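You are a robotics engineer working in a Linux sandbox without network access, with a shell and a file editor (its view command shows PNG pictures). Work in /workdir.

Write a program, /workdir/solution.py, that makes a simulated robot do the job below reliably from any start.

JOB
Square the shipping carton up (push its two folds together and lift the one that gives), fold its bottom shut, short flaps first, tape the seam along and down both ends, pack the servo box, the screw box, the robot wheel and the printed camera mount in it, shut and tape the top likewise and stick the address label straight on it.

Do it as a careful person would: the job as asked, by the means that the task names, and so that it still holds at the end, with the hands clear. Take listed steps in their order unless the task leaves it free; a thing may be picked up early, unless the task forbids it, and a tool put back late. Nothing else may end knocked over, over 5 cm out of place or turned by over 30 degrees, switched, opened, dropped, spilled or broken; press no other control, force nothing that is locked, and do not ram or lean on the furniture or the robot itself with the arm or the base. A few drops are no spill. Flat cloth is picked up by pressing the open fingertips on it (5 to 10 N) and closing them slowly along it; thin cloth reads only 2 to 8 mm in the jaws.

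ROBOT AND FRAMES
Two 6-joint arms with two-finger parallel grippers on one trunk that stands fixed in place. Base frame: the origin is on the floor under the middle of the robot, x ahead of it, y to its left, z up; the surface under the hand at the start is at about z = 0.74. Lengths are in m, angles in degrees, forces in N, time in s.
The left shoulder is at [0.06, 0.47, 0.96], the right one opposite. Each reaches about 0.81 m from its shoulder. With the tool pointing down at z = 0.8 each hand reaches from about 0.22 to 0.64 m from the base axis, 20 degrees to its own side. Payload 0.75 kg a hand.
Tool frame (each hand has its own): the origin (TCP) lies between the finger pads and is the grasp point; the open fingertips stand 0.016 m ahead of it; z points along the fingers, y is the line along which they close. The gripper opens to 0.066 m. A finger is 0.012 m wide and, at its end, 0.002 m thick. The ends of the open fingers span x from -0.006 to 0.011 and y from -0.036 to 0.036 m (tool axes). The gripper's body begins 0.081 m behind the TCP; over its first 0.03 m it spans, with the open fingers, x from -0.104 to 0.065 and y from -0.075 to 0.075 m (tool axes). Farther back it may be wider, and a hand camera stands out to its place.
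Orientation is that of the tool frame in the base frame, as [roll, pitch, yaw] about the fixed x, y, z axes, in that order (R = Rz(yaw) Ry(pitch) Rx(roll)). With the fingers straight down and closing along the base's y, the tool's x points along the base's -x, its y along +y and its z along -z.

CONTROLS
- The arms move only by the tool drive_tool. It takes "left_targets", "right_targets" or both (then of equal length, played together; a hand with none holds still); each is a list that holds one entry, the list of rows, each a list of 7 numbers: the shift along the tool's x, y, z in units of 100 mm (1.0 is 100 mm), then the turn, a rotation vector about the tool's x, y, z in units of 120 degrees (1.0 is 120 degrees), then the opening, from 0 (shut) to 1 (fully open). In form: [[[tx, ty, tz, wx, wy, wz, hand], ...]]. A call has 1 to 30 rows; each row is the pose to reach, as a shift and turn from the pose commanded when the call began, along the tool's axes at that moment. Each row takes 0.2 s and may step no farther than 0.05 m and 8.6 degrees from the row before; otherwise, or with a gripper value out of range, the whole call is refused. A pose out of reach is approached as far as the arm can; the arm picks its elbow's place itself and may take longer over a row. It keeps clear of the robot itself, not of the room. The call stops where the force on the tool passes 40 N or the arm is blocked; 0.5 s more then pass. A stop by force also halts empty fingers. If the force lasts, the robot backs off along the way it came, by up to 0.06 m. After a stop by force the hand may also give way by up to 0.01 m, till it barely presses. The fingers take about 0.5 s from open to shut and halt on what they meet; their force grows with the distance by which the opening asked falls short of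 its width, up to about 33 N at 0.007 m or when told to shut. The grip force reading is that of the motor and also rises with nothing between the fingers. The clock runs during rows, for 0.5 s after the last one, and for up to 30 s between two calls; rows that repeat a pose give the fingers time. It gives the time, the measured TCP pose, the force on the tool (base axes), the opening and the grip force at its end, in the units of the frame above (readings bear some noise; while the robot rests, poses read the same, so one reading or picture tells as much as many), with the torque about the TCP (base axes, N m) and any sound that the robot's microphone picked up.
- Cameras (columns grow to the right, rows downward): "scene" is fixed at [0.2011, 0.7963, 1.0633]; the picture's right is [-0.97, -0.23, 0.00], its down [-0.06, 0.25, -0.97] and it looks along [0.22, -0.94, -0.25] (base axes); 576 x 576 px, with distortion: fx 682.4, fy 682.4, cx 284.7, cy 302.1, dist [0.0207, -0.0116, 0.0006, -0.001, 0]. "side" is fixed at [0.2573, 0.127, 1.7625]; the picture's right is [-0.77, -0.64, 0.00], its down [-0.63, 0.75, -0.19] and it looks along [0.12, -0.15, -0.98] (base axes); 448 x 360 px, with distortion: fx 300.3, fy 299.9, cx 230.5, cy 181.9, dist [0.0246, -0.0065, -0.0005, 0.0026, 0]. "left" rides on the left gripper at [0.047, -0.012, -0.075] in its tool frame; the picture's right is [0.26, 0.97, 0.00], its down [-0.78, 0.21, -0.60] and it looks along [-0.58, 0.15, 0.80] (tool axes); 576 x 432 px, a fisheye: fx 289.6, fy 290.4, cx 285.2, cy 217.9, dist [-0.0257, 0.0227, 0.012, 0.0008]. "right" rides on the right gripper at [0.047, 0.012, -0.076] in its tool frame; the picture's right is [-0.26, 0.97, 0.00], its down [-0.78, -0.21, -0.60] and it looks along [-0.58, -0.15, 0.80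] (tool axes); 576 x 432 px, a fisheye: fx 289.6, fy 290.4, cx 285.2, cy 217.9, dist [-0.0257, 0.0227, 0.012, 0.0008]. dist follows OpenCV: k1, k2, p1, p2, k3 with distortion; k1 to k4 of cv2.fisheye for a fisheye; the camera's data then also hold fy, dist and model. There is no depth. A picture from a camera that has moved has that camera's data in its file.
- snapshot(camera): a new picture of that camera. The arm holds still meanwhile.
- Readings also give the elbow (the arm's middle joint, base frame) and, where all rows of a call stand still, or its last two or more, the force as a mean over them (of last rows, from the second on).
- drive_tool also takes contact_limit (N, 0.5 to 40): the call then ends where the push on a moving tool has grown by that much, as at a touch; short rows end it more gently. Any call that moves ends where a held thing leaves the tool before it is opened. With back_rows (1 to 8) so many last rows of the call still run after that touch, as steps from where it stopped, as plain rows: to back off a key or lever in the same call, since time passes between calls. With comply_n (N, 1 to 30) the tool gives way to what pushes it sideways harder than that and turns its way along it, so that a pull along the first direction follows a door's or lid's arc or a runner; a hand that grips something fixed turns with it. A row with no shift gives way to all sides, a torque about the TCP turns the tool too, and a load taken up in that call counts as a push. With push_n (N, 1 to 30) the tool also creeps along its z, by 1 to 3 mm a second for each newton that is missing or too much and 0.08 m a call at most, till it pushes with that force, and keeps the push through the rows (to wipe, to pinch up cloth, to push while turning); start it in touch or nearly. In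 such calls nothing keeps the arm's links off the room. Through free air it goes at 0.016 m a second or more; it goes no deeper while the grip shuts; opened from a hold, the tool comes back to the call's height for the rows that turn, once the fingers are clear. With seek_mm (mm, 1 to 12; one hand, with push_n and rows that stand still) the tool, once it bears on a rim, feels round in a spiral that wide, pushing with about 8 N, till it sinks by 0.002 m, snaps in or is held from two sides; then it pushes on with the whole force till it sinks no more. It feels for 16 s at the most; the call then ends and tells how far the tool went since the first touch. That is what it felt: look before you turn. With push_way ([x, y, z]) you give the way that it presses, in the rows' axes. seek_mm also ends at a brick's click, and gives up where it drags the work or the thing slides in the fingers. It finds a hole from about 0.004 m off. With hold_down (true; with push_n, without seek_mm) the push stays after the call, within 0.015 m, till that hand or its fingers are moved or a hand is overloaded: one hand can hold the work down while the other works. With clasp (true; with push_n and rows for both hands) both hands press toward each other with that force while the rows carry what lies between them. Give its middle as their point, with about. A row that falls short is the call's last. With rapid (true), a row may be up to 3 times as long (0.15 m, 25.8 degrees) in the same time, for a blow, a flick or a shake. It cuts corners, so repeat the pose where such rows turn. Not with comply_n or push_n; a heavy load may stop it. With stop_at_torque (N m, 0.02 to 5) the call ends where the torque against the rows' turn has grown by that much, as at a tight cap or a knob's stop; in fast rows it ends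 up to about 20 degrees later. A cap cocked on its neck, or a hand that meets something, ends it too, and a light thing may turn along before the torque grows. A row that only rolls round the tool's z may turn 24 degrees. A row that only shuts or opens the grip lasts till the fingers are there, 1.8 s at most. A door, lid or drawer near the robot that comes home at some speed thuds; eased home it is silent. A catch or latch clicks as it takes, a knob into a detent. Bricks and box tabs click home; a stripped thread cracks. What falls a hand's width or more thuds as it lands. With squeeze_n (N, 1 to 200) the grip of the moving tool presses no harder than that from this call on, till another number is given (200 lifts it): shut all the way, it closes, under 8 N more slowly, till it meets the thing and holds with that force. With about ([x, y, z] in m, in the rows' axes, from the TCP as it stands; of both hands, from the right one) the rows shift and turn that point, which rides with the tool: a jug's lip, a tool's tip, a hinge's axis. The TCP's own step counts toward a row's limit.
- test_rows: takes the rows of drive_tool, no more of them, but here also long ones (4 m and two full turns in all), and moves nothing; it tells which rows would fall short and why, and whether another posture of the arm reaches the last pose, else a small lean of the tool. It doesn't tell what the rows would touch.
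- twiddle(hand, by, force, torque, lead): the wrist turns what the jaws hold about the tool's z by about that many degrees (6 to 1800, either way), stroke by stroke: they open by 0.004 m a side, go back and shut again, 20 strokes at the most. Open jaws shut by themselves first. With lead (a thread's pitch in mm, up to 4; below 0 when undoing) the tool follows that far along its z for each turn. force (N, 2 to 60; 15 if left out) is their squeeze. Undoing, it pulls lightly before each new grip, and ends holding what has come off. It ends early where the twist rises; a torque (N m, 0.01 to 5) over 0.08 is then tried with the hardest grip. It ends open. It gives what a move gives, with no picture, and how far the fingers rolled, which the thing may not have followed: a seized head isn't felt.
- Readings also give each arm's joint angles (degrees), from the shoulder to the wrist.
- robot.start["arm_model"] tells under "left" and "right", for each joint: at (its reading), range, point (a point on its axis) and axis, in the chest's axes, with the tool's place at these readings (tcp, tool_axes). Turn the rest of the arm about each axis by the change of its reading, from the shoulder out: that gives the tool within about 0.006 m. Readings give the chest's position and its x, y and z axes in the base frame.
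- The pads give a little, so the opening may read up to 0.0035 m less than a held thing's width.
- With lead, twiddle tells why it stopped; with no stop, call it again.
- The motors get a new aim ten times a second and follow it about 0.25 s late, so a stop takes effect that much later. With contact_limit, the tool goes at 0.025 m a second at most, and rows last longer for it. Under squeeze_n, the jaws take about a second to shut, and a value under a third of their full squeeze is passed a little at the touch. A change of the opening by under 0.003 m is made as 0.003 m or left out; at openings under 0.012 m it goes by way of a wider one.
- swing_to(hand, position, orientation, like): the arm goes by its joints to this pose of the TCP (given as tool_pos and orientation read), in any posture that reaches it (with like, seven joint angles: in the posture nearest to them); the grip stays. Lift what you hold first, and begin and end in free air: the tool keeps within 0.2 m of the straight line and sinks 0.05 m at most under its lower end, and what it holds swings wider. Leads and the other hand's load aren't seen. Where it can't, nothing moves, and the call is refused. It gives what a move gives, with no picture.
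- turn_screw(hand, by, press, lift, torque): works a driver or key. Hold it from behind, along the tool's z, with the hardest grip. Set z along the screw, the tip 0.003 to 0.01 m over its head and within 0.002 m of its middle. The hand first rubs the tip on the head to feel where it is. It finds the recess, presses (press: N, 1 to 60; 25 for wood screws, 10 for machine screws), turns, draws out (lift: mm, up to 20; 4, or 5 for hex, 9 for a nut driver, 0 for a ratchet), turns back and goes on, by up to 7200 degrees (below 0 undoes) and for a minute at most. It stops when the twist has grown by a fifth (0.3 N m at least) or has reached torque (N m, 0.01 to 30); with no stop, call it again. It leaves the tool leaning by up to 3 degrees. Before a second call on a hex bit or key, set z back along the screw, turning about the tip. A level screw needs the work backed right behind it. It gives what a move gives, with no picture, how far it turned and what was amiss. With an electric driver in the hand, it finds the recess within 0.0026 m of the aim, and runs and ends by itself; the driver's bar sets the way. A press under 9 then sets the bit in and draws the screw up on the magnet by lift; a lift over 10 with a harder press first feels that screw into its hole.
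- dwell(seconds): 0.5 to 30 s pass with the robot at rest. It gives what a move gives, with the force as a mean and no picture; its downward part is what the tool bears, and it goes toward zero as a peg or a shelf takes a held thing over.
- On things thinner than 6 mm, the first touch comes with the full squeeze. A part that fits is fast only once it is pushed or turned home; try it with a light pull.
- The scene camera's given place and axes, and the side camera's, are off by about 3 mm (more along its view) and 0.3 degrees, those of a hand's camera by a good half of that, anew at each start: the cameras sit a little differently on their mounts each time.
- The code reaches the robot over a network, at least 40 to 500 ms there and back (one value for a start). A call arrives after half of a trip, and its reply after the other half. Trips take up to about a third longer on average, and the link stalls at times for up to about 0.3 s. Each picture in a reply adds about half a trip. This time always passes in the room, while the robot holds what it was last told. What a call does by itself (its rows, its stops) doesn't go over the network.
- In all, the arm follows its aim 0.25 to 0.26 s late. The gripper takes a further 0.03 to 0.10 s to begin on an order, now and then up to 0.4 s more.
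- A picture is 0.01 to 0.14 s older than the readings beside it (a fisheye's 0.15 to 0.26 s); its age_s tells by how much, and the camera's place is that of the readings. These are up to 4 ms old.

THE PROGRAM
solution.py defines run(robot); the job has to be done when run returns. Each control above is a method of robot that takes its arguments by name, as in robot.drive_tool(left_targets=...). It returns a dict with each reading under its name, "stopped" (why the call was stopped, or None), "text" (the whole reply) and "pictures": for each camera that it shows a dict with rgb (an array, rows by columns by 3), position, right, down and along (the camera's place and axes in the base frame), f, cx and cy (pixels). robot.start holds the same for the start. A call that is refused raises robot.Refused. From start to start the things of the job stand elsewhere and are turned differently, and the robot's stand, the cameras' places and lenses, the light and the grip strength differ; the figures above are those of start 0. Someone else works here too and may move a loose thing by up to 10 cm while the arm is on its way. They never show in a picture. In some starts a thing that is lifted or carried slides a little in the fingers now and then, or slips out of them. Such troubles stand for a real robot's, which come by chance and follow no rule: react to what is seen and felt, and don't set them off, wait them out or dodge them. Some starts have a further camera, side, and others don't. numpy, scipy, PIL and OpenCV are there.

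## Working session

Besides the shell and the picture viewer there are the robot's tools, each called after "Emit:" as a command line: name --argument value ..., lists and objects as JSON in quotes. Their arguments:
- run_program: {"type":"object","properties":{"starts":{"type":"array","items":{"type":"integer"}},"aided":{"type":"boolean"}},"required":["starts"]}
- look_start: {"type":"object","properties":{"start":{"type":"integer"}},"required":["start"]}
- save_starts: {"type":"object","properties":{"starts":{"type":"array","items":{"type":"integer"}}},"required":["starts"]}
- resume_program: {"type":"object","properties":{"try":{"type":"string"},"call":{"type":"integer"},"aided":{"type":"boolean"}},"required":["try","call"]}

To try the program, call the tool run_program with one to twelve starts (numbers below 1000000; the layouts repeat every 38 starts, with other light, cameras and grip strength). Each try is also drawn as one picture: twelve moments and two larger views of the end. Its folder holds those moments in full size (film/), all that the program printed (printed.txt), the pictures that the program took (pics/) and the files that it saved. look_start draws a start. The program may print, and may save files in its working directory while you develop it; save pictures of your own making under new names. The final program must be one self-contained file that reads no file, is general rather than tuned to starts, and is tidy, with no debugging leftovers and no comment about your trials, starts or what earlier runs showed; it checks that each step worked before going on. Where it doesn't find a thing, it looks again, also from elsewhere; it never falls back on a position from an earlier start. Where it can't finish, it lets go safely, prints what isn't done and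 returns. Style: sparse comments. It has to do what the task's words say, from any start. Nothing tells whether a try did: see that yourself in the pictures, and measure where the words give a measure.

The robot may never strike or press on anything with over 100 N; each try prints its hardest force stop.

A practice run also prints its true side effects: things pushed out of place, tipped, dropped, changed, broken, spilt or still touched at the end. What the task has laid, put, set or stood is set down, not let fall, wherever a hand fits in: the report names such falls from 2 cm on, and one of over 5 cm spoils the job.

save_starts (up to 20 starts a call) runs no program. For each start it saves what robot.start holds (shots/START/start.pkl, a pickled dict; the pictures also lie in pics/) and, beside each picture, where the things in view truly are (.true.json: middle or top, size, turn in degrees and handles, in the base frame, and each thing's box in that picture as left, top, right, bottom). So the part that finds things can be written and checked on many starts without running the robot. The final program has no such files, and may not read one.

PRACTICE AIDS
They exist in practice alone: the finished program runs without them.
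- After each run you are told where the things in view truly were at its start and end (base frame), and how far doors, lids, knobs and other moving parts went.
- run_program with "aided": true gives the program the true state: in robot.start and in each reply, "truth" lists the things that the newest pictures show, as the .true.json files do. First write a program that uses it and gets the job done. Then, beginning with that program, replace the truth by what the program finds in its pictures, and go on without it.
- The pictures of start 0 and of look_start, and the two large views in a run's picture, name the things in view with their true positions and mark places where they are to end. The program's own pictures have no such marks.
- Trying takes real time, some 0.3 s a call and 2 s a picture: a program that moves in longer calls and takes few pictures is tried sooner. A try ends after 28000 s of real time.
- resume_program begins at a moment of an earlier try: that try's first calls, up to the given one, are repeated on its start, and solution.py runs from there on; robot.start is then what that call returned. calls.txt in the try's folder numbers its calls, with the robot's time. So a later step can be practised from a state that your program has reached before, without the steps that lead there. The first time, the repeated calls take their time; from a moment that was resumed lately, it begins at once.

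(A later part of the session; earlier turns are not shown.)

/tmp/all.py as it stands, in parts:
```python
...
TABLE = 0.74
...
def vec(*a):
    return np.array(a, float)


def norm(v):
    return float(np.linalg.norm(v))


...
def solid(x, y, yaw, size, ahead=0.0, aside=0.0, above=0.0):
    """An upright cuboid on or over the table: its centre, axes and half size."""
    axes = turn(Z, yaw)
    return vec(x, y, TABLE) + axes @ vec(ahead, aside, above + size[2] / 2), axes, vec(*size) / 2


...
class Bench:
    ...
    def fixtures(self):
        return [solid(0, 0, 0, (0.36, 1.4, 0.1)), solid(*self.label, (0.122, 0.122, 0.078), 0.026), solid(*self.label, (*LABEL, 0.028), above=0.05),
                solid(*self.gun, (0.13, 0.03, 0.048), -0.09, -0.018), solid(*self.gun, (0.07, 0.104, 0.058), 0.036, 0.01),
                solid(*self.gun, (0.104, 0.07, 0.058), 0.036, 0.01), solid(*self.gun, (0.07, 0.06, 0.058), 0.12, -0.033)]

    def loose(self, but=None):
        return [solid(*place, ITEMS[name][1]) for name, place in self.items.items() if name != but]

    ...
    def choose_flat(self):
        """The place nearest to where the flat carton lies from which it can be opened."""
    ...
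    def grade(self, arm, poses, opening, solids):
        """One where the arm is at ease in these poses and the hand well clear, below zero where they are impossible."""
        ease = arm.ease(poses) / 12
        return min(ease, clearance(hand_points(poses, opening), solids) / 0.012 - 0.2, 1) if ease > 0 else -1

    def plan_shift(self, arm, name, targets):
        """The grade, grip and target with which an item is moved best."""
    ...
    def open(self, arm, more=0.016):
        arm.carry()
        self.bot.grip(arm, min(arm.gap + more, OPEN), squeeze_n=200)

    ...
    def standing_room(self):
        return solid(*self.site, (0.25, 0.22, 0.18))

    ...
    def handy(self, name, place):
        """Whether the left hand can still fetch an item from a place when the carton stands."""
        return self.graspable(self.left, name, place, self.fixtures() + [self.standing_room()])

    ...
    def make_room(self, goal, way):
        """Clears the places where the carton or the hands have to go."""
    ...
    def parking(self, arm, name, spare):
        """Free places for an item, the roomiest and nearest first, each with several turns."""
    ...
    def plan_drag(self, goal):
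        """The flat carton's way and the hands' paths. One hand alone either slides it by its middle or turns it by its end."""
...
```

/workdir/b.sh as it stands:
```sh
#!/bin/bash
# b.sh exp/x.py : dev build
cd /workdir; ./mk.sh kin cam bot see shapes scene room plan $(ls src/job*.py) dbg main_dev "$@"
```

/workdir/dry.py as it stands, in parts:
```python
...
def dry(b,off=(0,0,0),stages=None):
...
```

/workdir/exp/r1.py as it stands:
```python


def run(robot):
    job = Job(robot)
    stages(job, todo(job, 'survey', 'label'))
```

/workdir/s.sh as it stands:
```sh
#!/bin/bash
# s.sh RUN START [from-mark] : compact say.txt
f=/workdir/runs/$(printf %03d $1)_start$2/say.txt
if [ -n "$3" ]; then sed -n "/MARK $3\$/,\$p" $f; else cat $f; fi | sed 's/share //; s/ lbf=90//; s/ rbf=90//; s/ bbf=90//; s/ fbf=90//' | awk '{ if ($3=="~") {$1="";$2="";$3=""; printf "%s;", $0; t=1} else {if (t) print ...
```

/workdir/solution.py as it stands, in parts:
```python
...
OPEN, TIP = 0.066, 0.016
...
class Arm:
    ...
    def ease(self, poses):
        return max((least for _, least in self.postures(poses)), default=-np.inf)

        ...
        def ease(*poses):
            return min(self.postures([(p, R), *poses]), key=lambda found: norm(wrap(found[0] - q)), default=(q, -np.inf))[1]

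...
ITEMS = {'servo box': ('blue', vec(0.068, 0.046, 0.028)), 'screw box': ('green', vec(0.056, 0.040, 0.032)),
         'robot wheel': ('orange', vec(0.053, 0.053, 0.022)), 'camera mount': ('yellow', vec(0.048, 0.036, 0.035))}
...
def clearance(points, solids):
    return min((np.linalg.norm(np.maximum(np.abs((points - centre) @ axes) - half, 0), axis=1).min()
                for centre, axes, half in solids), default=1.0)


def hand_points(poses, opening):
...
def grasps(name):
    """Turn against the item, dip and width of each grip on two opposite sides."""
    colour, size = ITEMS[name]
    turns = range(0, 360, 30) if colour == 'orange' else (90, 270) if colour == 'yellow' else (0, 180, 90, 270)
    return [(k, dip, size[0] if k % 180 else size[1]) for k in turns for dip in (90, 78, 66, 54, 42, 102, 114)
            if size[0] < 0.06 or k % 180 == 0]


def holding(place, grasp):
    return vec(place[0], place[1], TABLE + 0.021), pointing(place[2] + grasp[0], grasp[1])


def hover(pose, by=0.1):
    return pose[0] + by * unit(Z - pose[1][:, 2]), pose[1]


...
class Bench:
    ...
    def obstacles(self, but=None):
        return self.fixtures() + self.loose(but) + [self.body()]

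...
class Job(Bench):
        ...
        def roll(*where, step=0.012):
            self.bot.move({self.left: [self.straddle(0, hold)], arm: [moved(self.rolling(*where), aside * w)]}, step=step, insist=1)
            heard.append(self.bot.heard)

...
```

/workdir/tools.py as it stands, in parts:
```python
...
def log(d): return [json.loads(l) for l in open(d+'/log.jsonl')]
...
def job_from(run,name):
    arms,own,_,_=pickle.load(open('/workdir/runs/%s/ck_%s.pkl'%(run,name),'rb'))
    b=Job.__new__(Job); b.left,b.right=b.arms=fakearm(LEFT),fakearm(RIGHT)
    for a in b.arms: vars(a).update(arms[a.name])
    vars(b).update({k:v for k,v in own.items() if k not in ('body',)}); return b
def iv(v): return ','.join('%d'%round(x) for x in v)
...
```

```bash
cd /workdir && cp -r src src_089 && cat ed.py && cat src/plan.py src/room.py && W=200 ./s.sh 88 140 upright | head -120
```

```text
def sub(f,a,b):
    f=f if '/' in f else 'src/%s.py'%f
    s=open(f).read(); assert s.count(a)==1,(f,a,s.count(a)); open(f,'w').write(s.replace(a,b))
def cut(f,a,b,new):
    f=f if '/' in f else 'src/%s.py'%f
    s=open(f).read(); i=s.index(a); j=s.index(b,i) if b else len(s); open(f,'w').write(s[:i]+new+s[j:])


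# ----------------------------------------------------------------- planning

def grasps(name):
    """Turn against the item, dip and width of each grip on two opposite sides."""
    colour, size = ITEMS[name]
    turns = range(0, 360, 30) if colour == 'orange' else (90, 270) if colour == 'yellow' else (0, 180, 90, 270)
    return [(k, dip, size[0] if k % 180 else size[1]) for k in turns for dip in (90, 78, 66, 54, 42, 102, 114)
            if size[0] < 0.06 or k % 180 == 0]


def holding(place, grasp):
    return vec(place[0], place[1], TABLE + 0.021), pointing(place[2] + grasp[0], grasp[1])


def hover(pose, by=0.1):
    return pose[0] + by * unit(Z - pose[1][:, 2]), pose[1]


def moved(pose, by):
    return (pose[0] + by, *pose[1:])


def edge_on(tip, azimuth, dip, across=None):
    """Shut fingers with the flat of their tip ahead, the camera towards the robot."""
    return by_tip(tip, frame(slant(heading(azimuth), dip), x=heading(wrap(azimuth + 90, 180) + 180 if across is None else across)))


def by_pad(spot, azimuth, dip, gap):
    """Open fingers, one over the other, with the end of the lower one's pad at a spot."""
    p, R = edge_on(spot, azimuth, dip)
    return p + R[:, 1] * np.sign(R[2, 1]) * gap / 2, R, gap


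def near_fold(place, skew, dip=55, raised=0.0):
    """The left hand at the fold that stays down; raised turns that fold up about the front wall's other end."""
    tip = vec(place[0], place[1], TABLE + 0.001) + heading(place[2]) * (LONG / 2 - 0.003 - LONG * cos(raised)) + Z * LONG * sin(raised)
    return edge_on(tip, place[2] + skew, 55 + (dip - 55) * raised / 50)


def far_fold(place, square):
    """The right hand with the edge of its tip in the fold that rises."""
    tip = vec(place[0], place[1], TABLE + 0.0077) + heading(place[2]) * (LONG / 2 + 0.003 + WIDE * cos(square))
    return edge_on(tip + Z * (WIDE - 0.017) * sin(square), place[2] + 180, 70)


def stand_path(start, end, depth, along, dip):
    """The left hand on the upper flap while the tube turns from its front wall onto the end that is depth from its middle."""
    path = []
    for t in np.linspace(0, 1, 10):
        x, y, yaw = start[:3] + (end - start[:3]) * t
        u, tip = heading(yaw), 90 * t
        centre = vec(x, y, TABLE + 0.0785 * cos(tip) + depth * sin(tip))
        path.append((centre + turn(u, 90 - tip) @ (along * u + 0.0769 * heading(yaw + 90) + 0.115 * Z),
                     turn(u, min(90 - tip, 72)) @ pointing(yaw, dip)))
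    return path


def standing_up(arm, start, end, depth):
    return max((stand_path(start, end, depth, *grip) for grip in ((-0.04, 50), (-0.055, 50), (-0.055, 42), (-0.055, 57), (-0.06, 35))),
               key=lambda path: min(arm.ease(path), 14))


def pressing(side, places, spot, dip):
    """An open hand on one spot of the flat carton at each of its places."""
    tips = [vec(x, y, TABLE + 0.009) + turn(Z, yaw) @ vec(*spot, 0) for x, y, yaw in places]
    azimuth = bearing(tips[0] + tips[-1] - 2 * shoulder(side)) - (places[0][2] + places[-1][2]) / 2
    return [by_tip(tip, pointing(azimuth + place[2], dip)) for tip, place in zip(tips, places)]


def on_label(end, yaw, dip, skew):
    """The left hand on the faces of the label's end, which slopes down by dip."""
    R = turn(heading(yaw + 90), dip) @ frame(heading(yaw + skew), x=heading(yaw + skew - 90))
    return by_tip(end + 0.013 * slant(heading(yaw), dip), R)


SLOTS = {'servo box': (-0.03, 1), 'screw box': (-0.025, -1), 'robot wheel': (0.045, -1), 'camera mount': (0.035, 1)}
ROUND_ABOUT = 'robot wheel', 'camera mount'


# ---------------------------------------------------------------- clearance

def solid(x, y, yaw, size, ahead=0.0, aside=0.0, above=0.0):
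    """An upright cuboid on or over the table: its centre, axes and half size."""
    axes = turn(Z, yaw)
    return vec(x, y, TABLE) + axes @ vec(ahead, aside, above + size[2] / 2), axes, vec(*size) / 2


def clearance(points, solids):
    return min((np.linalg.norm(np.maximum(np.abs((points - centre) @ axes) - half, 0), axis=1).min()
                for centre, axes, half in solids), default=1.0)


def hand_points(poses, opening):
    fingers = [(x, s * (opening / 2 + out), z) for s in (1, -1) for x in (-0.006, 0.008)
               for out, z in ((0.002, TIP), (0.008, -0.01), (0.016, -0.035), (0.026, -0.06))]
    rail = [(x, y, z) for x in (-0.03, 0.022) for y in (-0.075, -0.04, 0, 0.04, 0.075) for z in (-0.081, -0.105)]
    bracket = [(x, y, z) for y in (-0.021, 0.021) for x, z in ((-0.065, -0.085), (-0.104, -0.098), (-0.104, -0.135))]
    camera = [(0.065, y, z) for y in (-0.025, 0.025) for z in (-0.078, -0.11)]
    own = np.array(fingers + rail + bracket + camera)
    return np.concatenate([pose[0] + own @ pose[1].T for pose in poses])


def footprint(x, y, yaw, length, width, ahead=0.0):
    u, w = np.meshgrid(np.linspace(-0.5, 0.5, 13) * length + ahead, np.linspace(-0.5, 0.5, 9) * width)
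    return vec(x, y, TABLE + 0.005) + np.outer(u, heading(yaw)) + np.outer(w, heading(yaw + 90))


def flat_print(place):
    return footprint(*place, 0.366, 0.252, WIDE / 2)


def by_tip(tip, R):
    return tip - TIP * R[:, 2], R
1170 #726 MARK upright
1195 #742 bend_long (332,-152,793 97) btf=-21 lw=88
1198 #745 fit 403,-136,-82,91,0,0,-25,2 0.81 (332,-152,793 97) btf=-21 lbf=91 lw=88 rbf=96
1222 #760 bend_long (336,-142,793 95) btf=-21 ftf=-41 lw=88
1225 #763 fit 409,-130,-85,91,-43,-3,-22,1 0.82 (336,-142,793 95) btf=-21 ftf=-41 lbf=91 lw=88 rbf=96
1225 #763 spread (336,-142,793 95) btf=-21 ftf=-41 lbf=91 lw=88 rbf=96
1254 #779 pick l camer True (90, 90) 378,160,181 384,162,798
1265 #785 shift l camer True (90, 90) 435,160,0 441,159,757
1270 #788 fit 409,-130,-85,91,-43,0,-23,2 0.84 (336,-142,793 95) btf=-21 ftf=-41 lbf=91 lw=88 rbf=96
1270 #788 spread (336,-142,793 95) btf=-21 ftf=-41 lbf=91 lw=88 rbf=96
1299 #804 pick l camer True (90, 90) 431,160,-1 440,159,800
1305 #810 shift l camer True (90, 90) 435,160,0 441,162,757
1311 #813 fit 409,-128,-85,92,-43,3,-23,2 0.73 (336,-142,793 95) btf=-21 ftf=-41 lbf=91 lw=88 rbf=96
1311 #813 spread (336,-142,793 95) btf=-21 ftf=-41 lbf=91 lw=88 rbf=96
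1341 #830 pick l camer True (90, 90) 432,162,0 440,161,798
1346 #835 shift l camer True (90, 90) 435,160,0 444,156,757
1352 #838 fit 409,-128,-85,92,-43,3,-22,3 0.69 (336,-142,793 95) btf=-21 ftf=-41 lbf=91 lw=88 rbf=96
1376 #854 bend_long (338,-140,793 92) btf=-33 ftf=-41 lw=88
1379 #857 fit 411,-133,-88,93,-41,2,-32,2 0.79 (338,-140,793 92) btf=-33 ftf=-41 lbf=91 lw=88 rbf=96
1379 #857 spread (338,-140,793 92) btf=-33 ftf=-41 lbf=91 lw=88 rbf=96
1410 #874 pick l camer True (90, 90) 434,157,1 444,154,801
1414 #878 shift l camer True (90, 90) 435,160,0 443,159,757
1420 #881 fit 411,-132,-89,92,-42,2,-36,3 0.75 (338,-140,793 92) btf=-33 ftf=-41 lbf=91 lw=88 rbf=96
1420 #881 spread (338,-140,793 92) btf=-33 ftf=-41 lbf=91 lw=88 rbf=96
1450 #897 pick l camer True (90, 90) 433,160,4 442,156,800
1455 #902 shift l camer True (90, 90) 435,160,0 444,158,757
1460 #905 fit 411,-133,-88,93,-42,2,-33,2 0.83 (338,-140,793 92) btf=-33 ftf=-41 lbf=91 lw=88 rbf=96
1460 #905 spread (338,-140,793 92) btf=-33 ftf=-41 lbf=91 lw=88 rbf=96
1492 #923 pick l camer True (90, 90) 436,159,-1 445,157,800
1496 #927 shift l camer True (90, 90) 435,160,0 443,160,757
1502 #930 fit 411,-132,-89,92,-41,2,-33,3 0.83 (338,-140,793 92) btf=-33 ftf=-41 lbf=91 lw=88 rbf=96
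1502 #930 FAILED Failed('the servo box could not be packed')
1502 #930 MARK failed_servo
1543 #959 fit 411,-133,-88,93,-41,3,-31,2 0.70 (338,-140,793 92) btf=-33 ftf=-41 lbf=91 lw=88 rbf=96
1543 #959 spread (338,-140,793 92) btf=-33 ftf=-41 lbf=91 lw=88 rbf=96
1575 #977 pick l camer True (90, 90) 439,158,180 447,158,801
1586 #983 shift l camer True (90, 90) 435,160,0 444,154,757
1592 #986 fit 411,-133,-89,93,-41,3,-32,2 0.76 (338,-140,793 92) btf=-33 ftf=-41 lbf=91 lw=88 rbf=96
1592 #986 spread (338,-140,793 92) btf=-33 ftf=-41 lbf=91 lw=88 rbf=96
1621 #1001 pick l camer True (90, 90) 435,155,1 445,153,802
1627 #1006 shift l camer True (90, 90) 435,160,0 444,158,757
1632 #1009 fit 411,-132,-89,92,-41,3,-32,3 0.75 (338,-140,793 92) btf=-33 ftf=-41 lbf=91 lw=88 rbf=96
1632 #1009 spread (338,-140,793 92) btf=-33 ftf=-41 lbf=91 lw=88 rbf=96
1662 #1025 pick l camer True (90, 90) 434,159,0 445,156,802
1669 #1031 shift l camer True (90, 90) 435,160,0 441,159,757
1674 #1034 fit 412,-132,-88,93,-40,1,-32,2 0.82 (338,-140,793 92) btf=-33 ftf=-41 lbf=91 lw=88 rbf=96
1674 #1034 spread (338,-140,793 92) btf=-33 ftf=-41 lbf=91 lw=88 rbf=96
1703 #1050 pick l camer True (90, 90) 432,160,-1 441,158,800
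1710 #1056 shift l camer True (90, 90) 435,160,0 443,161,757
1715 #1059 fit 411,-133,-88,93,-42,3,-33,2 0.81 (338,-140,793 92) btf=-33 ftf=-41 lbf=91 lw=88 rbf=96
1715 #1059 spread (338,-140,793 92) btf=-33 ftf=-41 lbf=91 lw=88 rbf=96
1744 #1074 pick l camer True (90, 90) 433,162,0 441,158,801
1748 #1078 shift l camer True (90, 90) 435,160,0 443,158,757
1754 #1081 fit 411,-132,-88,91,-41,2,-33,3 0.81 (338,-140,793 92) btf=-33 ftf=-41 lbf=91 lw=88 rbf=96
1754 #1081 spread (338,-140,793 92) btf=-33 ftf=-41 lbf=91 lw=88 rbf=96
1782 #1096 pick l camer True (90, 90) 433,157,13 442,157,801
1788 #1101 shift l camer True (90, 90) 435,160,0 446,159,757
1793 #1104 fit 411,-132,-88,92,-41,2,-32,3 0.84 (338,-140,793 92) btf=-33 ftf=-41 lbf=91 lw=88 rbf=96
1793 #1104 FAILED Failed('the servo box could not be packed')
1835 #1133 fit 411,-133,-89,93,-41,3,-32,2 0.74 (338,-140,793 92) btf=-33 ftf=-41 lbf=91 lw=88 rbf=96
1835 #1133 spread (338,-140,793 92) btf=-33 ftf=-41 lbf=91 lw=88 rbf=96
1867 #1151 pick l camer True (90, 90) 436,161,-12 445,157,802
1873 #1156 shift l camer True (90, 90) 455,160,0 464,160,757
1878 #1159 fit 411,-133,-88,93,-41,3,-32,2 0.79 (338,-140,793 92) btf=-33 ftf=-41 lbf=91 lw=88 rbf=96
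1878 #1159 spread (338,-140,793 92) btf=-33 ftf=-41 lbf=91 lw=88 rbf=96
1909 #1176 pick l camer True (90, 90) 453,160,10 462,158,802
1915 #1181 shift l camer True (90, 90) 455,160,0 463,160,757
1920 #1184 fit 411,-131,-89,92,-41,2,-33,3 0.88 (338,-140,793 92) btf=-33 ftf=-41 lbf=91 lw=88 rbf=96
1920 #1184 spread (338,-140,793 92) btf=-33 ftf=-41 lbf=91 lw=88 rbf=96
1949 #1199 pick l camer True (90, 90) 454,160,-9 464,158,802
1955 #1204 shift l camer True (90, 90) 455,160,0 464,160,757
1960 #1207 fit 411,-133,-88,93,-41,3,-32,2 0.75 (338,-140,793 92) btf=-33 ftf=-41 lbf=91 lw=88 rbf=96
1960 #1207 spread (338,-140,793 92) btf=-33 ftf=-41 lbf=91 lw=88 rbf=96
1990 #1223 pick l camer True (90, 90) 455,161,1 465,158,800
1996 #1228 shift l camer True (90, 90) 455,160,0 462,155,757
2002 #1231 fit 411,-132,-89,92,-41,2,-34,2 0.83 (338,-140,793 92) btf=-33 ftf=-41 lbf=91 lw=88 rbf=96
2002 #1231 spread (338,-140,793 92) btf=-33 ftf=-41 lbf=91 lw=88 rbf=96
2032 #1247 pick l camer True (90, 90) 453,157,2 463,154,799
2037 #1252 shift l camer True (90, 90) 455,160,0 467,158,757
2043 #1255 fit 411,-133,-88,93,-41,3,-32,2 0.80 (338,-140,793 92) btf=-33 ftf=-41 lbf=91 lw=88 rbf=96
2043 #1255 spread (338,-140,793 92) btf=-33 ftf=-41 lbf=91 lw=88 rbf=96
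2072 #1271 pick l camer True (90, 90) 457,159,0 466,157,801
2077 #1275 shift l camer True (90, 90) 455,160,0 462,160,757
2083 #1278 fit 412,-132,-88,91,-42,2,-33,3 0.82 (338,-140,793 92) btf=-33 ftf=-41 lbf=91 lw=88 rbf=96
2083 #1278 FAILED Failed('the servo box could not be packed')
2124 #1307 fit 411,-133,-89,93,-40,3,-32,2 0.78 (338,-140,793 92) btf=-33 ftf=-41 lbf=91 lw=88 rbf=96
2124 #1307 spread (338,-140,793 92) btf=-33 ftf=-41 lbf=91 lw=88 rbf=96
2154 #1322 pick l camer True (90, 90) 453,160,0 462,159,801
2159 #1326 shift l camer True (90, 90) 455,160,0 463,159,757
2164 #1329 fit 411,-133,-88,93,-41,3,-32,2 0.78 (338,-140,793 92) btf=-33 ftf=-41 lbf=91 lw=88 rbf=96
2164 #1329 spread (338,-140,793 92) btf=-33 ftf=-41 lbf=91 lw=88 rbf=96
2193 #1344 pick l camer True (90, 90) 453,160,0 462,158,800
2199 #1349 shift l camer True (90, 90) 455,160,0 462,160,757
2204 #1352 fit 411,-133,-88,93,-41,2,-32,2 0.77 (338,-140,793 92) btf=-33 ftf=-41 lbf=91 lw=88 rbf=96
2204 #1352 spread (338,-140,793 92) btf=-33 ftf=-41 lbf=91 lw=88 rbf=96
2236 #1370 pick l camer True (90, 90) 454,162,-5 465,159,799
2241 #1375 shift l camer True (90, 90) 455,160,0 462,155,757
2246 #1378 fit 411,-133,-88,93,-41,2,-32,2 0.77 (338,-140,793 92) btf=-33 ftf=-41 lbf=91 lw=88 rbf=96
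2246 #1378 spread (338,-140,793 92) btf=-33 ftf=-41 lbf=91 lw=88 rbf=96
2277 #1395 pick l camer True (90, 90) 452,156,8 460,154,799
2283 #1400 shift l camer True (90, 90) 455,160,0 461,159,757
2288 #1403 fit 411,-133,-88,93,-40,3,-32,2 0.72 (338,-140,793 92) btf=-33 ftf=-41 lbf=91 lw=88 rbf=96
2288 #1403 spread (338,-140,793 92) btf=-33 ftf=-41 lbf=91 lw=88 rbf=96
2318 #1419 pick l camer True (90, 90) 452,160,-2 461,157,801
2323 #1423 shift l camer True (90, 90) 455,160,0 464,156,757
2328 #1426 fit 411,-132,-88,93,-41,1,-32,2 0.80 (338,-140,793 92) btf=-33 ftf=-41 lbf=91 lw=88 rbf=96
2328 #1426 spread (338,-140,793 92) btf=-33 ftf=-41 lbf=91 lw=88 rbf=96
2360 #1445 pick l camer True (90, 90) 455,157,0 464,154,801
2366 #1450 shift l camer True (90, 90) 455,160,0 463,161,757
2372 #1453 fit 411,-133,-88,93,-41,2,-32,2 0.79 (338,-140,793 92) btf=-33 ftf=-41 lbf=91 lw=88 rbf=96
2372 #1453 FAILED Failed('the servo box could not be packed')
2414 #1482 fit 411,-132,-89,92,-41,2,-33,2 0.81 (338,-140,793 92) btf=-33 ftf=-41 lbf=91 lw=88 rbf=96
2414 #1482 spread (338,-140,793 92) btf=-33 ftf=-41 lbf=91 lw=88 rbf=96
2443 #1497 pick l camer True (90, 90) 451,161,10 460,158,800
2449 #1502 shift l camer True (90, 90) 455,160,0 462,160,757
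2454 #1505 fit 411,-133,-88,93,-41,2,-32,2 0.78 (338,-140,793 92) btf=-33 ftf=-41 lbf=91 lw=88 rbf=96
2454 #1505 spread (338,-140,793 92) btf=-33 ftf=-41 lbf=91 lw=88 rbf=96
2486 #1522 pick l camer True (90, 90) 452,162,-8 462,160,801
2491 #1527 shift l camer True (90, 90) 455,160,0 461,156,757
2497 #1530 fit 411,-133,-88,93,-40,2,-32,2 0.78 (338,-140,793 92) btf=-33 ftf=-41 lbf=91 lw=88 rbf=96
```

```bash
cd /workdir
./b.sh exp/stand_in.py exp/r1.py; sed -n '/def job_from/,/^def /p' tools.py | head -30; cat dry.py; cat > t39.py <<'E'
from tools import *
import solution as S
from solution import *
job = job_from('088_start140','failed_servo')
print(job.site, job.dock, job.box.round(3), job.label, job.gun, job.front, job.end)
print({k:v.round(3) for k,v in job.items.items()}, {k:v[1] for k,v in ITEMS.items()})
name='servo box'
for dx in (-0.02,0,0.03):
  for dy in (-0.03,-0.015,0,0.015,0.03):
    out=[]
    for yaw in range(0,180,30):
        spot=np.r_[job.dock+(dx,dy),yaw]
        best=None
        for g in [g for g in grasps(name) if g[1]==90 and g[0]%180==0]:
            poses=[holding(spot,g),hover(holding(spot,g))]
            e=job.right.ease(poses); c=clearance(hand_points(poses,OPEN),job.obstacles(name))
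            k=(min(e/12,c/0.012-0.2),e,c*1000)
            best=max(best,k) if best else k
        out.append('%4.0f/%2.0f'%(max(best[1],-99),best[2]))
    print(dx,dy,*out)
E
python3 t39.py
```

```text
def job_from(run,name):
    arms,own,_,_=pickle.load(open('/workdir/runs/%s/ck_%s.pkl'%(run,name),'rb'))
    b=Job.__new__(Job); b.left,b.right=b.arms=fakearm(LEFT),fakearm(RIGHT)
    for a in b.arms: vars(a).update(arms[a.name])
    vars(b).update({k:v for k,v in own.items() if k not in ('body',)}); return b
def iv(v): return ','.join('%d'%round(x) for x in v)
from tools import *
import copy
LOW={}
def _play(self,orders,**k):
    for a in self.arms:
        a.angles=a.aim-a.faults[:6]; a.opening=orders[-1][a][2] if a in orders[-1] else a.opening; a.gap=max(a.opening,0.02*(a.opening==0))
    return len(orders)
Robot.play=_play
_cmd=Arm.command
def _command(self,p,R,push):
    r=_cmd(self,p,R,push); LOW[self.name[0]]=min(LOW.get(self.name[0],99),margin(self.aim)); return r
Arm.command=_command
def _swing(self,arm,q):
    if margin(q)<-2: return False
    arm.aim=q; arm.angles=q-arm.faults[:6]; arm.goal=arm.posed(q); LOW['sw']=LOW.get('sw',0)+1; return True
Robot.swing=_swing; Robot.wait=lambda s,t:None; Robot.look=lambda s,a:None; Robot.settle=lambda *a,**k:None; Arm.correct=lambda *a:None
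def dry(b,off=(0,0,0),stages=None):
    b=copy.deepcopy(b); bot=b.bot=Robot.__new__(Robot); bot.left,bot.right=bot.arms=b.arms; bot.heard='snap'
    def see_box(*g):
        b.watch(vec(*g[0][:2], TABLE + b.depth + 0.04), wide=1.15); b.box=np.array(g[0])
    b.see_box=see_box; b.see_carton=lambda:setattr(b,'tube',None); b.see_roller=lambda *a:True
    def put(depth,yaw,*fl): b.tube=None; b.depth=depth; b.box=np.r_[b.site[:2],yaw,90,fl]+np.r_[off,np.zeros(5)]
    def stand0(): b.tube=np.r_[b.choose_flat(),86]; b.box=None; b.bend(b.tube*(1,1,1,0),22.5,0); b.stand(ON_FLAPS)
    def fold(d): put(d,b.site[2],0,0,0,0); b.fold()
    def seal(d):
        put(d,-93,53,89,53,89); b.turn_box(-93,True); put(d,-93,53,89,53,89); b.hold_shut(); b.bot.travel({b.right:b.gun_arc(b.gun,[0])},b.height,OPEN); b.lift_gun(b.gun); b.tape(); b.lay_gun()
    def tip():
        put(ON_FLAPS,-83,90,90,90,90); b.see_carton=lambda:None; b.tip_over(); b.box=None; b.see_carton=lambda:setattr(b,'tube',None); b.stand(ON_BOTTOM)
    def pack():
        put(ON_BOTTOM,b.site[2],0,0,0,0); b.spread(); b.rest(b.left)
        for n in ITEMS: b.bot.travel({b.right:[b.stowing(n,0.16),b.stowing(n)]},b.height); b.lower(n)
    def lab():
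        put(ON_BOTTOM,-93,90,90,90,90); g=globals(); b.items={}
        class F:
            def __init__(s,sh,m,x,*a): s.x=np.array(x); s.share=1
        g2=b.lay_label.__func__.__globals__; old=g2['Fit'],g2['find_label']; g2['Fit']=F; g2['find_label']=lambda *a:b.label
        try: b.stick_label()
        finally: g2['Fit'],g2['find_label']=old
    out=[]
    for n,f in (('open',stand0),('fold',lambda:fold(ON_FLAPS)),('seal',lambda:seal(ON_FLAPS)),('tip',tip),('pack',pack),('fold2',lambda:fold(ON_BOTTOM)),('seal2',lambda:seal(ON_BOTTOM)),('label',lab)):
        if stages and n not in stages: continue
        LOW.clear()
        try: f(); out.append('%s:%d/%d'%(n,LOW['l'],LOW['r']))
        except Failed as e:
            import traceback
            out.append('%s:FAIL(%s %s)'%(n,str(e)[4:].replace('hand cannot reach ',''),[f.name for f in traceback.extract_tb(e.__traceback__) if f.name not in('travel','route','move','command','_command')][-1]))
            for a in b.arms: a.carry()
    return ' '.join(out)
[  0.39  -0.14 -82.  ] [0.375 0.04 ] [  0.411  -0.132 -88.524  91.511 -41.153   1.949 -32.582   2.961] [0.6355 0.1013 0.0965] [ 0.5468 -0.5051  9.9546] 0.325 0.33999999999999997
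{'servo box': array([  0.369,   0.093, 135.055]), 'screw box': array([ 0.541,  0.25 , 47.362]), 'robot wheel': array([0.41 , 0.256, 0.   ]), 'camera mount': array([0.435, 0.16 , 0.   ])} {'servo box': array([0.068, 0.046, 0.028]), 'screw box': array([0.056, 0.04 , 0.032]), 'robot wheel': array([0.053, 0.053, 0.022]), 'camera mount': array([0.048, 0.036, 0.035])}
-0.02 -0.03   13/ 0   13/ 0   13/ 0   13/ 0   13/ 0   13/ 0
-0.02 -0.015   10/ 0   10/ 0   10/ 0   10/ 0   10/ 0   10/ 0
-0.02 0    6/ 0    6/ 0    6/ 0    6/ 0    6/ 0    6/ 0
-0.02 0.015  -99/ 2  -99/ 1  -99/ 9  -99/11  -99/ 8  -99/ 2
-0.02 0.03  -99/17  -99/16  -99/24  -99/26  -99/23  -99/17
0 -0.03   10/ 0   10/ 0   10/ 0   10/ 0   10/ 0   10/ 0
0 -0.015    7/ 0    7/ 0    7/ 0    7/ 0    7/ 0    7/ 0
0 0    1/ 0    1/ 0    1/ 0    1/ 0    1/ 0    1/ 0
0 0.015  -99/ 1  -99/ 0  -99/ 8  -99/11  -99/ 8  -99/ 1
0 0.03  -99/16  -99/15  -99/23  -99/26  -99/23  -99/16
0.03 -0.03    5/ 0    5/ 0    5/ 0    5/ 0    5/ 0    5/ 0
0.03 -0.015  -99/ 0  -99/ 0  -99/ 0  -99/ 0  -99/ 0  -99/ 0
0.03 0  -99/ 0  -99/ 0  -99/ 0  -99/ 0  -99/ 0  -99/ 0
0.03 0.015  -99/ 0  -99/ 0  -99/ 7  -99/10  -99/ 7  -99/ 0
0.03 0.03  -99/15  -99/14  -99/22  -99/25  -99/22  -99/15
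```

```bash
cd /workdir && cat > t40.py <<'E'
from dry import *
import sys
for sy in (-0.14,-0.16,-0.175):
  for sx in (0.39,):
    for off in ((0,0,0),(0.02,-0.015,0),(-0.01,0.015,0)):
        b=job_from('088_start140','survey'); b.site=vec(sx,sy,-82)
        print(sx,sy,off,dry(b,off,('fold','seal','tip','pack','fold2','seal2','label')),flush=True)
E
time python3 t40.py; for r in runs/*_start26 runs/*_start64 runs/*_start102; do echo $r $(grep MARK $r/say.txt 2>/dev/null| tail -1); done | tail -8
```

```text
0.39 -0.14 (0, 0, 0) fold:19/16 seal:7/9 tip:10/31 pack:14/22 fold2:20/26 seal2:7/8 label:13/43
0.39 -0.14 (0.02, -0.015, 0) fold:10/12 seal:6/9 tip:6/11 pack:14/18 fold2:14/25 seal2:7/8 label:13/43
0.39 -0.14 (-0.01, 0.015, 0) fold:29/8 seal:7/9 tip:16/30 pack:14/22 fold2:24/25 seal2:7/8 label:13/43
0.39 -0.16 (0, 0, 0) fold:14/22 seal:7/7 tip:10/30 pack:11/24 fold2:16/29 seal2:15/9 label:13/40
0.39 -0.16 (0.02, -0.015, 0) fold:FAIL(left [ 0.28 -0.21  1.04] bend_long) seal:FAIL(left [ 0.41 -0.1   1.02] hold_shut) tip:10/12 pack:11/21 fold2:11/27 seal2:15/9 label:7/43
0.39 -0.16 (-0.01, 0.015, 0) fold:20/20 seal:7/7 tip:8/29 pack:11/25 fold2:20/28 seal2:15/9 label:13/40
0.39 -0.175 (0, 0, 0) fold:FAIL(left [ 0.26 -0.21  1.04] bend_long) seal:16/9 tip:FAIL(left [ 0.31 -0.07  0.97] tip_over) pack:16/25 fold2:10/31 seal2:12/9 label:13/39
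0.39 -0.175 (0.02, -0.015, 0) fold:FAIL(left [ 0.28 -0.22  1.04] bend_long) seal:FAIL(left [ 0.41 -0.12  1.02] hold_shut) tip:FAIL(left [ 0.31 -0.07  0.97] tip_over) pack:FAIL(left [ 0.32 -0.2   0.97] bend_long) fold2:FAIL(left [ 0.28 -0.22  0.97] bend_long) seal2:11/9 label:7/41
0.39 -0.175 (-0.01, 0.015, 0) fold:18/24 seal:16/9 tip:9/28 pack:16/26 fold2:16/31 seal2:12/9 label:13/38
runs/082_start26 312 #212 MARK failed_folded
runs/084_start64 388 #226 MARK failed_folded
runs/085_start64
runs/086_start64
runs/087_start102 398 #246 MARK failed_sealed
real	0m36.585s
user	0m34.533s
sys	0m0.120s
```

```bash
cd /workdir && W=130 ./s.sh 88 140 | sed -n '1,/MARK square/p' | grep -v "^[0-9]* #[0-9]* search" | cut -d' ' -f1- | head -48; python3 - <<'E'
from tools import *
d='runs/088_start140'
import json
last=None
for l in open(d+'/log.jsonl'):
    r=json.loads(l)
    if r['n']>330: break
    for t in r['truth'] or []:
        if t['name']=='servo box':
            k=(iv(np.array(t['centre'])*1000),round(t['yaw']))
            if k!=last: print(r['n'],*k,end='; ')
            last=k
E
```

```text
19 #14 MARK survey
42 #28 pick l camer True (90, 102) 445,35,105 452,32,800
54 #33 shift l camer True (90, 102) 375,160,0 382,162,757
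76 #41 nudge
95 #49 nudge
113 #58 nudge
131 #66 nudge
148 #73 nudge
166 #81 nudge
184 #90 nudge
203 #99 nudge
221 #108 nudge
240 #117 nudge
256 #124 nudge
274 #132 nudge
291 #139 nudge
291 #139 FAILED Failed('the items could not be moved out of the way')
291 #139 MARK failed_square
329 #168 fit 510,-123,-90,3 0.91 (515,-125,742 -90) lw=2
350 #178 nudge
368 #187 nudge
375 #189 pick r servo False (0, 78) 402,28,138 408,25,754
375 #189 shift r servo False (0, 78) 402,28,138 408,25,754
401 #200 nudge
420 #209 nudge
437 #216 nudge
454 #223 nudge
471 #231 nudge
475 #234 fit 510,-122,-90 0.94 (515,-125,742 -90) lw=2
483 #238 drag
485 #241 fit 469,-90,-88 0.88 (473,-92,742 -88) lw=2
532 #272 bend
536 #275 fit 473,-82,-89,78 0.83 (477,-83,742 -89) lw=77
536 #275 MARK square
1 530,48,754 -53; 37 493,103,754 -69; 45 441,70,754 -45; 54 393,36,754 -39; 62 434,83,754 -56; 69 392,40,754 -43; 77 437,80,754 -64; 86 394,39,754 -43; 95 436,81,754 -63; 104 394,39,754 -43; 113 437,81,754 -62; 120 395,38,754 -42; 128 429,92,754 -46; 135 387,50,754 -42; 174 455,49,754 -63; 183 408,25,754 -42; 196 459,57,754 -63; 205 414,24,754 -41; 212 465,65,754 -48; 219 421,40,754 -37; 227 374,91,754 -45; 
```

```bash
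cd /workdir && cat > t41.py <<'E'
from tools import *
job = job_from('088_start140','failed_square')
print({k:iv(v*(1000,1000,1)) for k,v in job.items.items()}, job.flat)
goal=job.choose_flat(); way,paths=job.plan_drag(goal); print(goal,[a.name for a in paths])
def clear(busy,spare):
    for place in ((0.393,0.039,-43),(0.436,0.081,-63)):
        job.items['servo box']=vec(*place)
        name='servo box'
        print(place,'busy %.3f'%clearance(busy,[solid(*place,ITEMS[name][1])]),job.handy(name,job.items[name]))
        for arm in job.arms:
            P=job.parking(arm,name,spare)
            print(arm.name,len(P),sorted({iv(p[:2]*1000) for p in P}),job.plan_shift(arm,name,P))
            print(' first',max((round(job.grade(arm,[hover(holding(place,g)),holding(place,g)],OPEN,job.obstacles(name)),2),g) for g in grasps(name)))
        others=job.fixtures()+job.loose(name)+[job.standing_room()]
    for x in np.arange(0.375,0.6,0.02):
        print('%.3f'%x,*['%3d/%3d'%(1000*(clearance(vec(x,y,TABLE)[None],others)-0.035),1000*(np.linalg.norm(spare-vec(x,y,TABLE),axis=1).min()-0.04)) for y in np.arange(0.06,0.3,0.02)])
job.clear=clear
job.make_room(goal,way)
E
python3 t41.py
```

```text
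{'servo box': '382,52,137', 'screw box': '542,250,227', 'robot wheel': '410,254,0', 'camera mount': '375,160,0'} [  0.5105  -0.1234 -89.8948]
[  0.465  -0.09  -90.   ] ['left', 'right']
(0.393, 0.039, -43) busy 0.000 True
left 0 [] (-1, None, None)
 first (1, (0, 90, np.float64(0.046)))
right 0 [] (-1, None, None)
 first (-1, (180, 114, np.float64(0.046)))
(0.436, 0.081, -63) busy 0.000 True
left 0 [] (-1, None, None)
 first (1, (180, 114, np.float64(0.046)))
right 0 [] (-1, None, None)
 first (-1, (180, 114, np.float64(0.046)))
0.375  40/-32  27/-34   7/-28 -12/ -9 -32/ 10 -35/ 26 -33/ 33 -13/ 39 -23/ 49 -26/ 60 -26/ 73 -26/ 88
0.395  37/-32  27/-33   7/-28 -12/ -9 -32/ 10 -35/ 13 -33/ 15 -13/ 23 -27/ 35 -34/ 48 -34/ 63 -34/ 79
0.415  34/-32  29/-34   9/-28  -7/ -9 -18/ -3 -18/ -3 -18/ -1  -7/ 10 -27/ 25 -34/ 39 -34/ 55 -34/ 73
0.435  31/-27  36/-28  20/-25   7/-11   1/-15   1/-15   1/-11  -7/  2 -27/ 19 -34/ 34 -34/ 51 -34/ 69
0.455  29/-29  48/-28  35/-18  25/-10  21/-14  21/-14  15/-10  -1/  3 -15/ 20 -16/ 35 -16/ 52 -16/ 70
0.475  26/-29  46/-28  51/-18  44/ -6  41/ -9  41/ -9  26/ -6  12/  6   4/ 22  -1/ 36   2/ 53   3/ 71
0.495  27/-14  47/-13  62/ -8  62/-12  52/-17  35/-16  20/-13   5/  1  -9/ 18 -21/ 34 -13/ 51   0/ 69
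0.515  34/  4  45/  5  45/  6  45/ -6  44/ -9  25/ -9   7/ -6  -7/  6 -22/ 22 -34/ 36 -28/ 53 -14/ 71
0.535  30/  1  30/ 18  30/ 17  30/  8  30/  6  20/  6   0/  8 -18/ 17 -34/ 31 -34/ 44 -34/ 59 -29/ 76
0.555  10/  1  10/ 21  10/ 22  10/ 22  10/ 24  10/ 24   4/ 25 -11/ 32 -25/ 44 -34/ 55 -34/ 69 -32/ 84
0.575  -9/  0  -9/ 20  -9/ 27  -9/ 28  -9/ 28  -9/ 33  -4/ 43   3/ 50 -10/ 59 -23/ 69 -33/ 81 -18/ 95
0.595 -29/  2 -29/ 22 -29/ 32 -29/ 32 -29/ 32 -29/ 37 -16/ 47   3/ 60   4/ 74  -9/ 84 -15/ 95  -5/108
```

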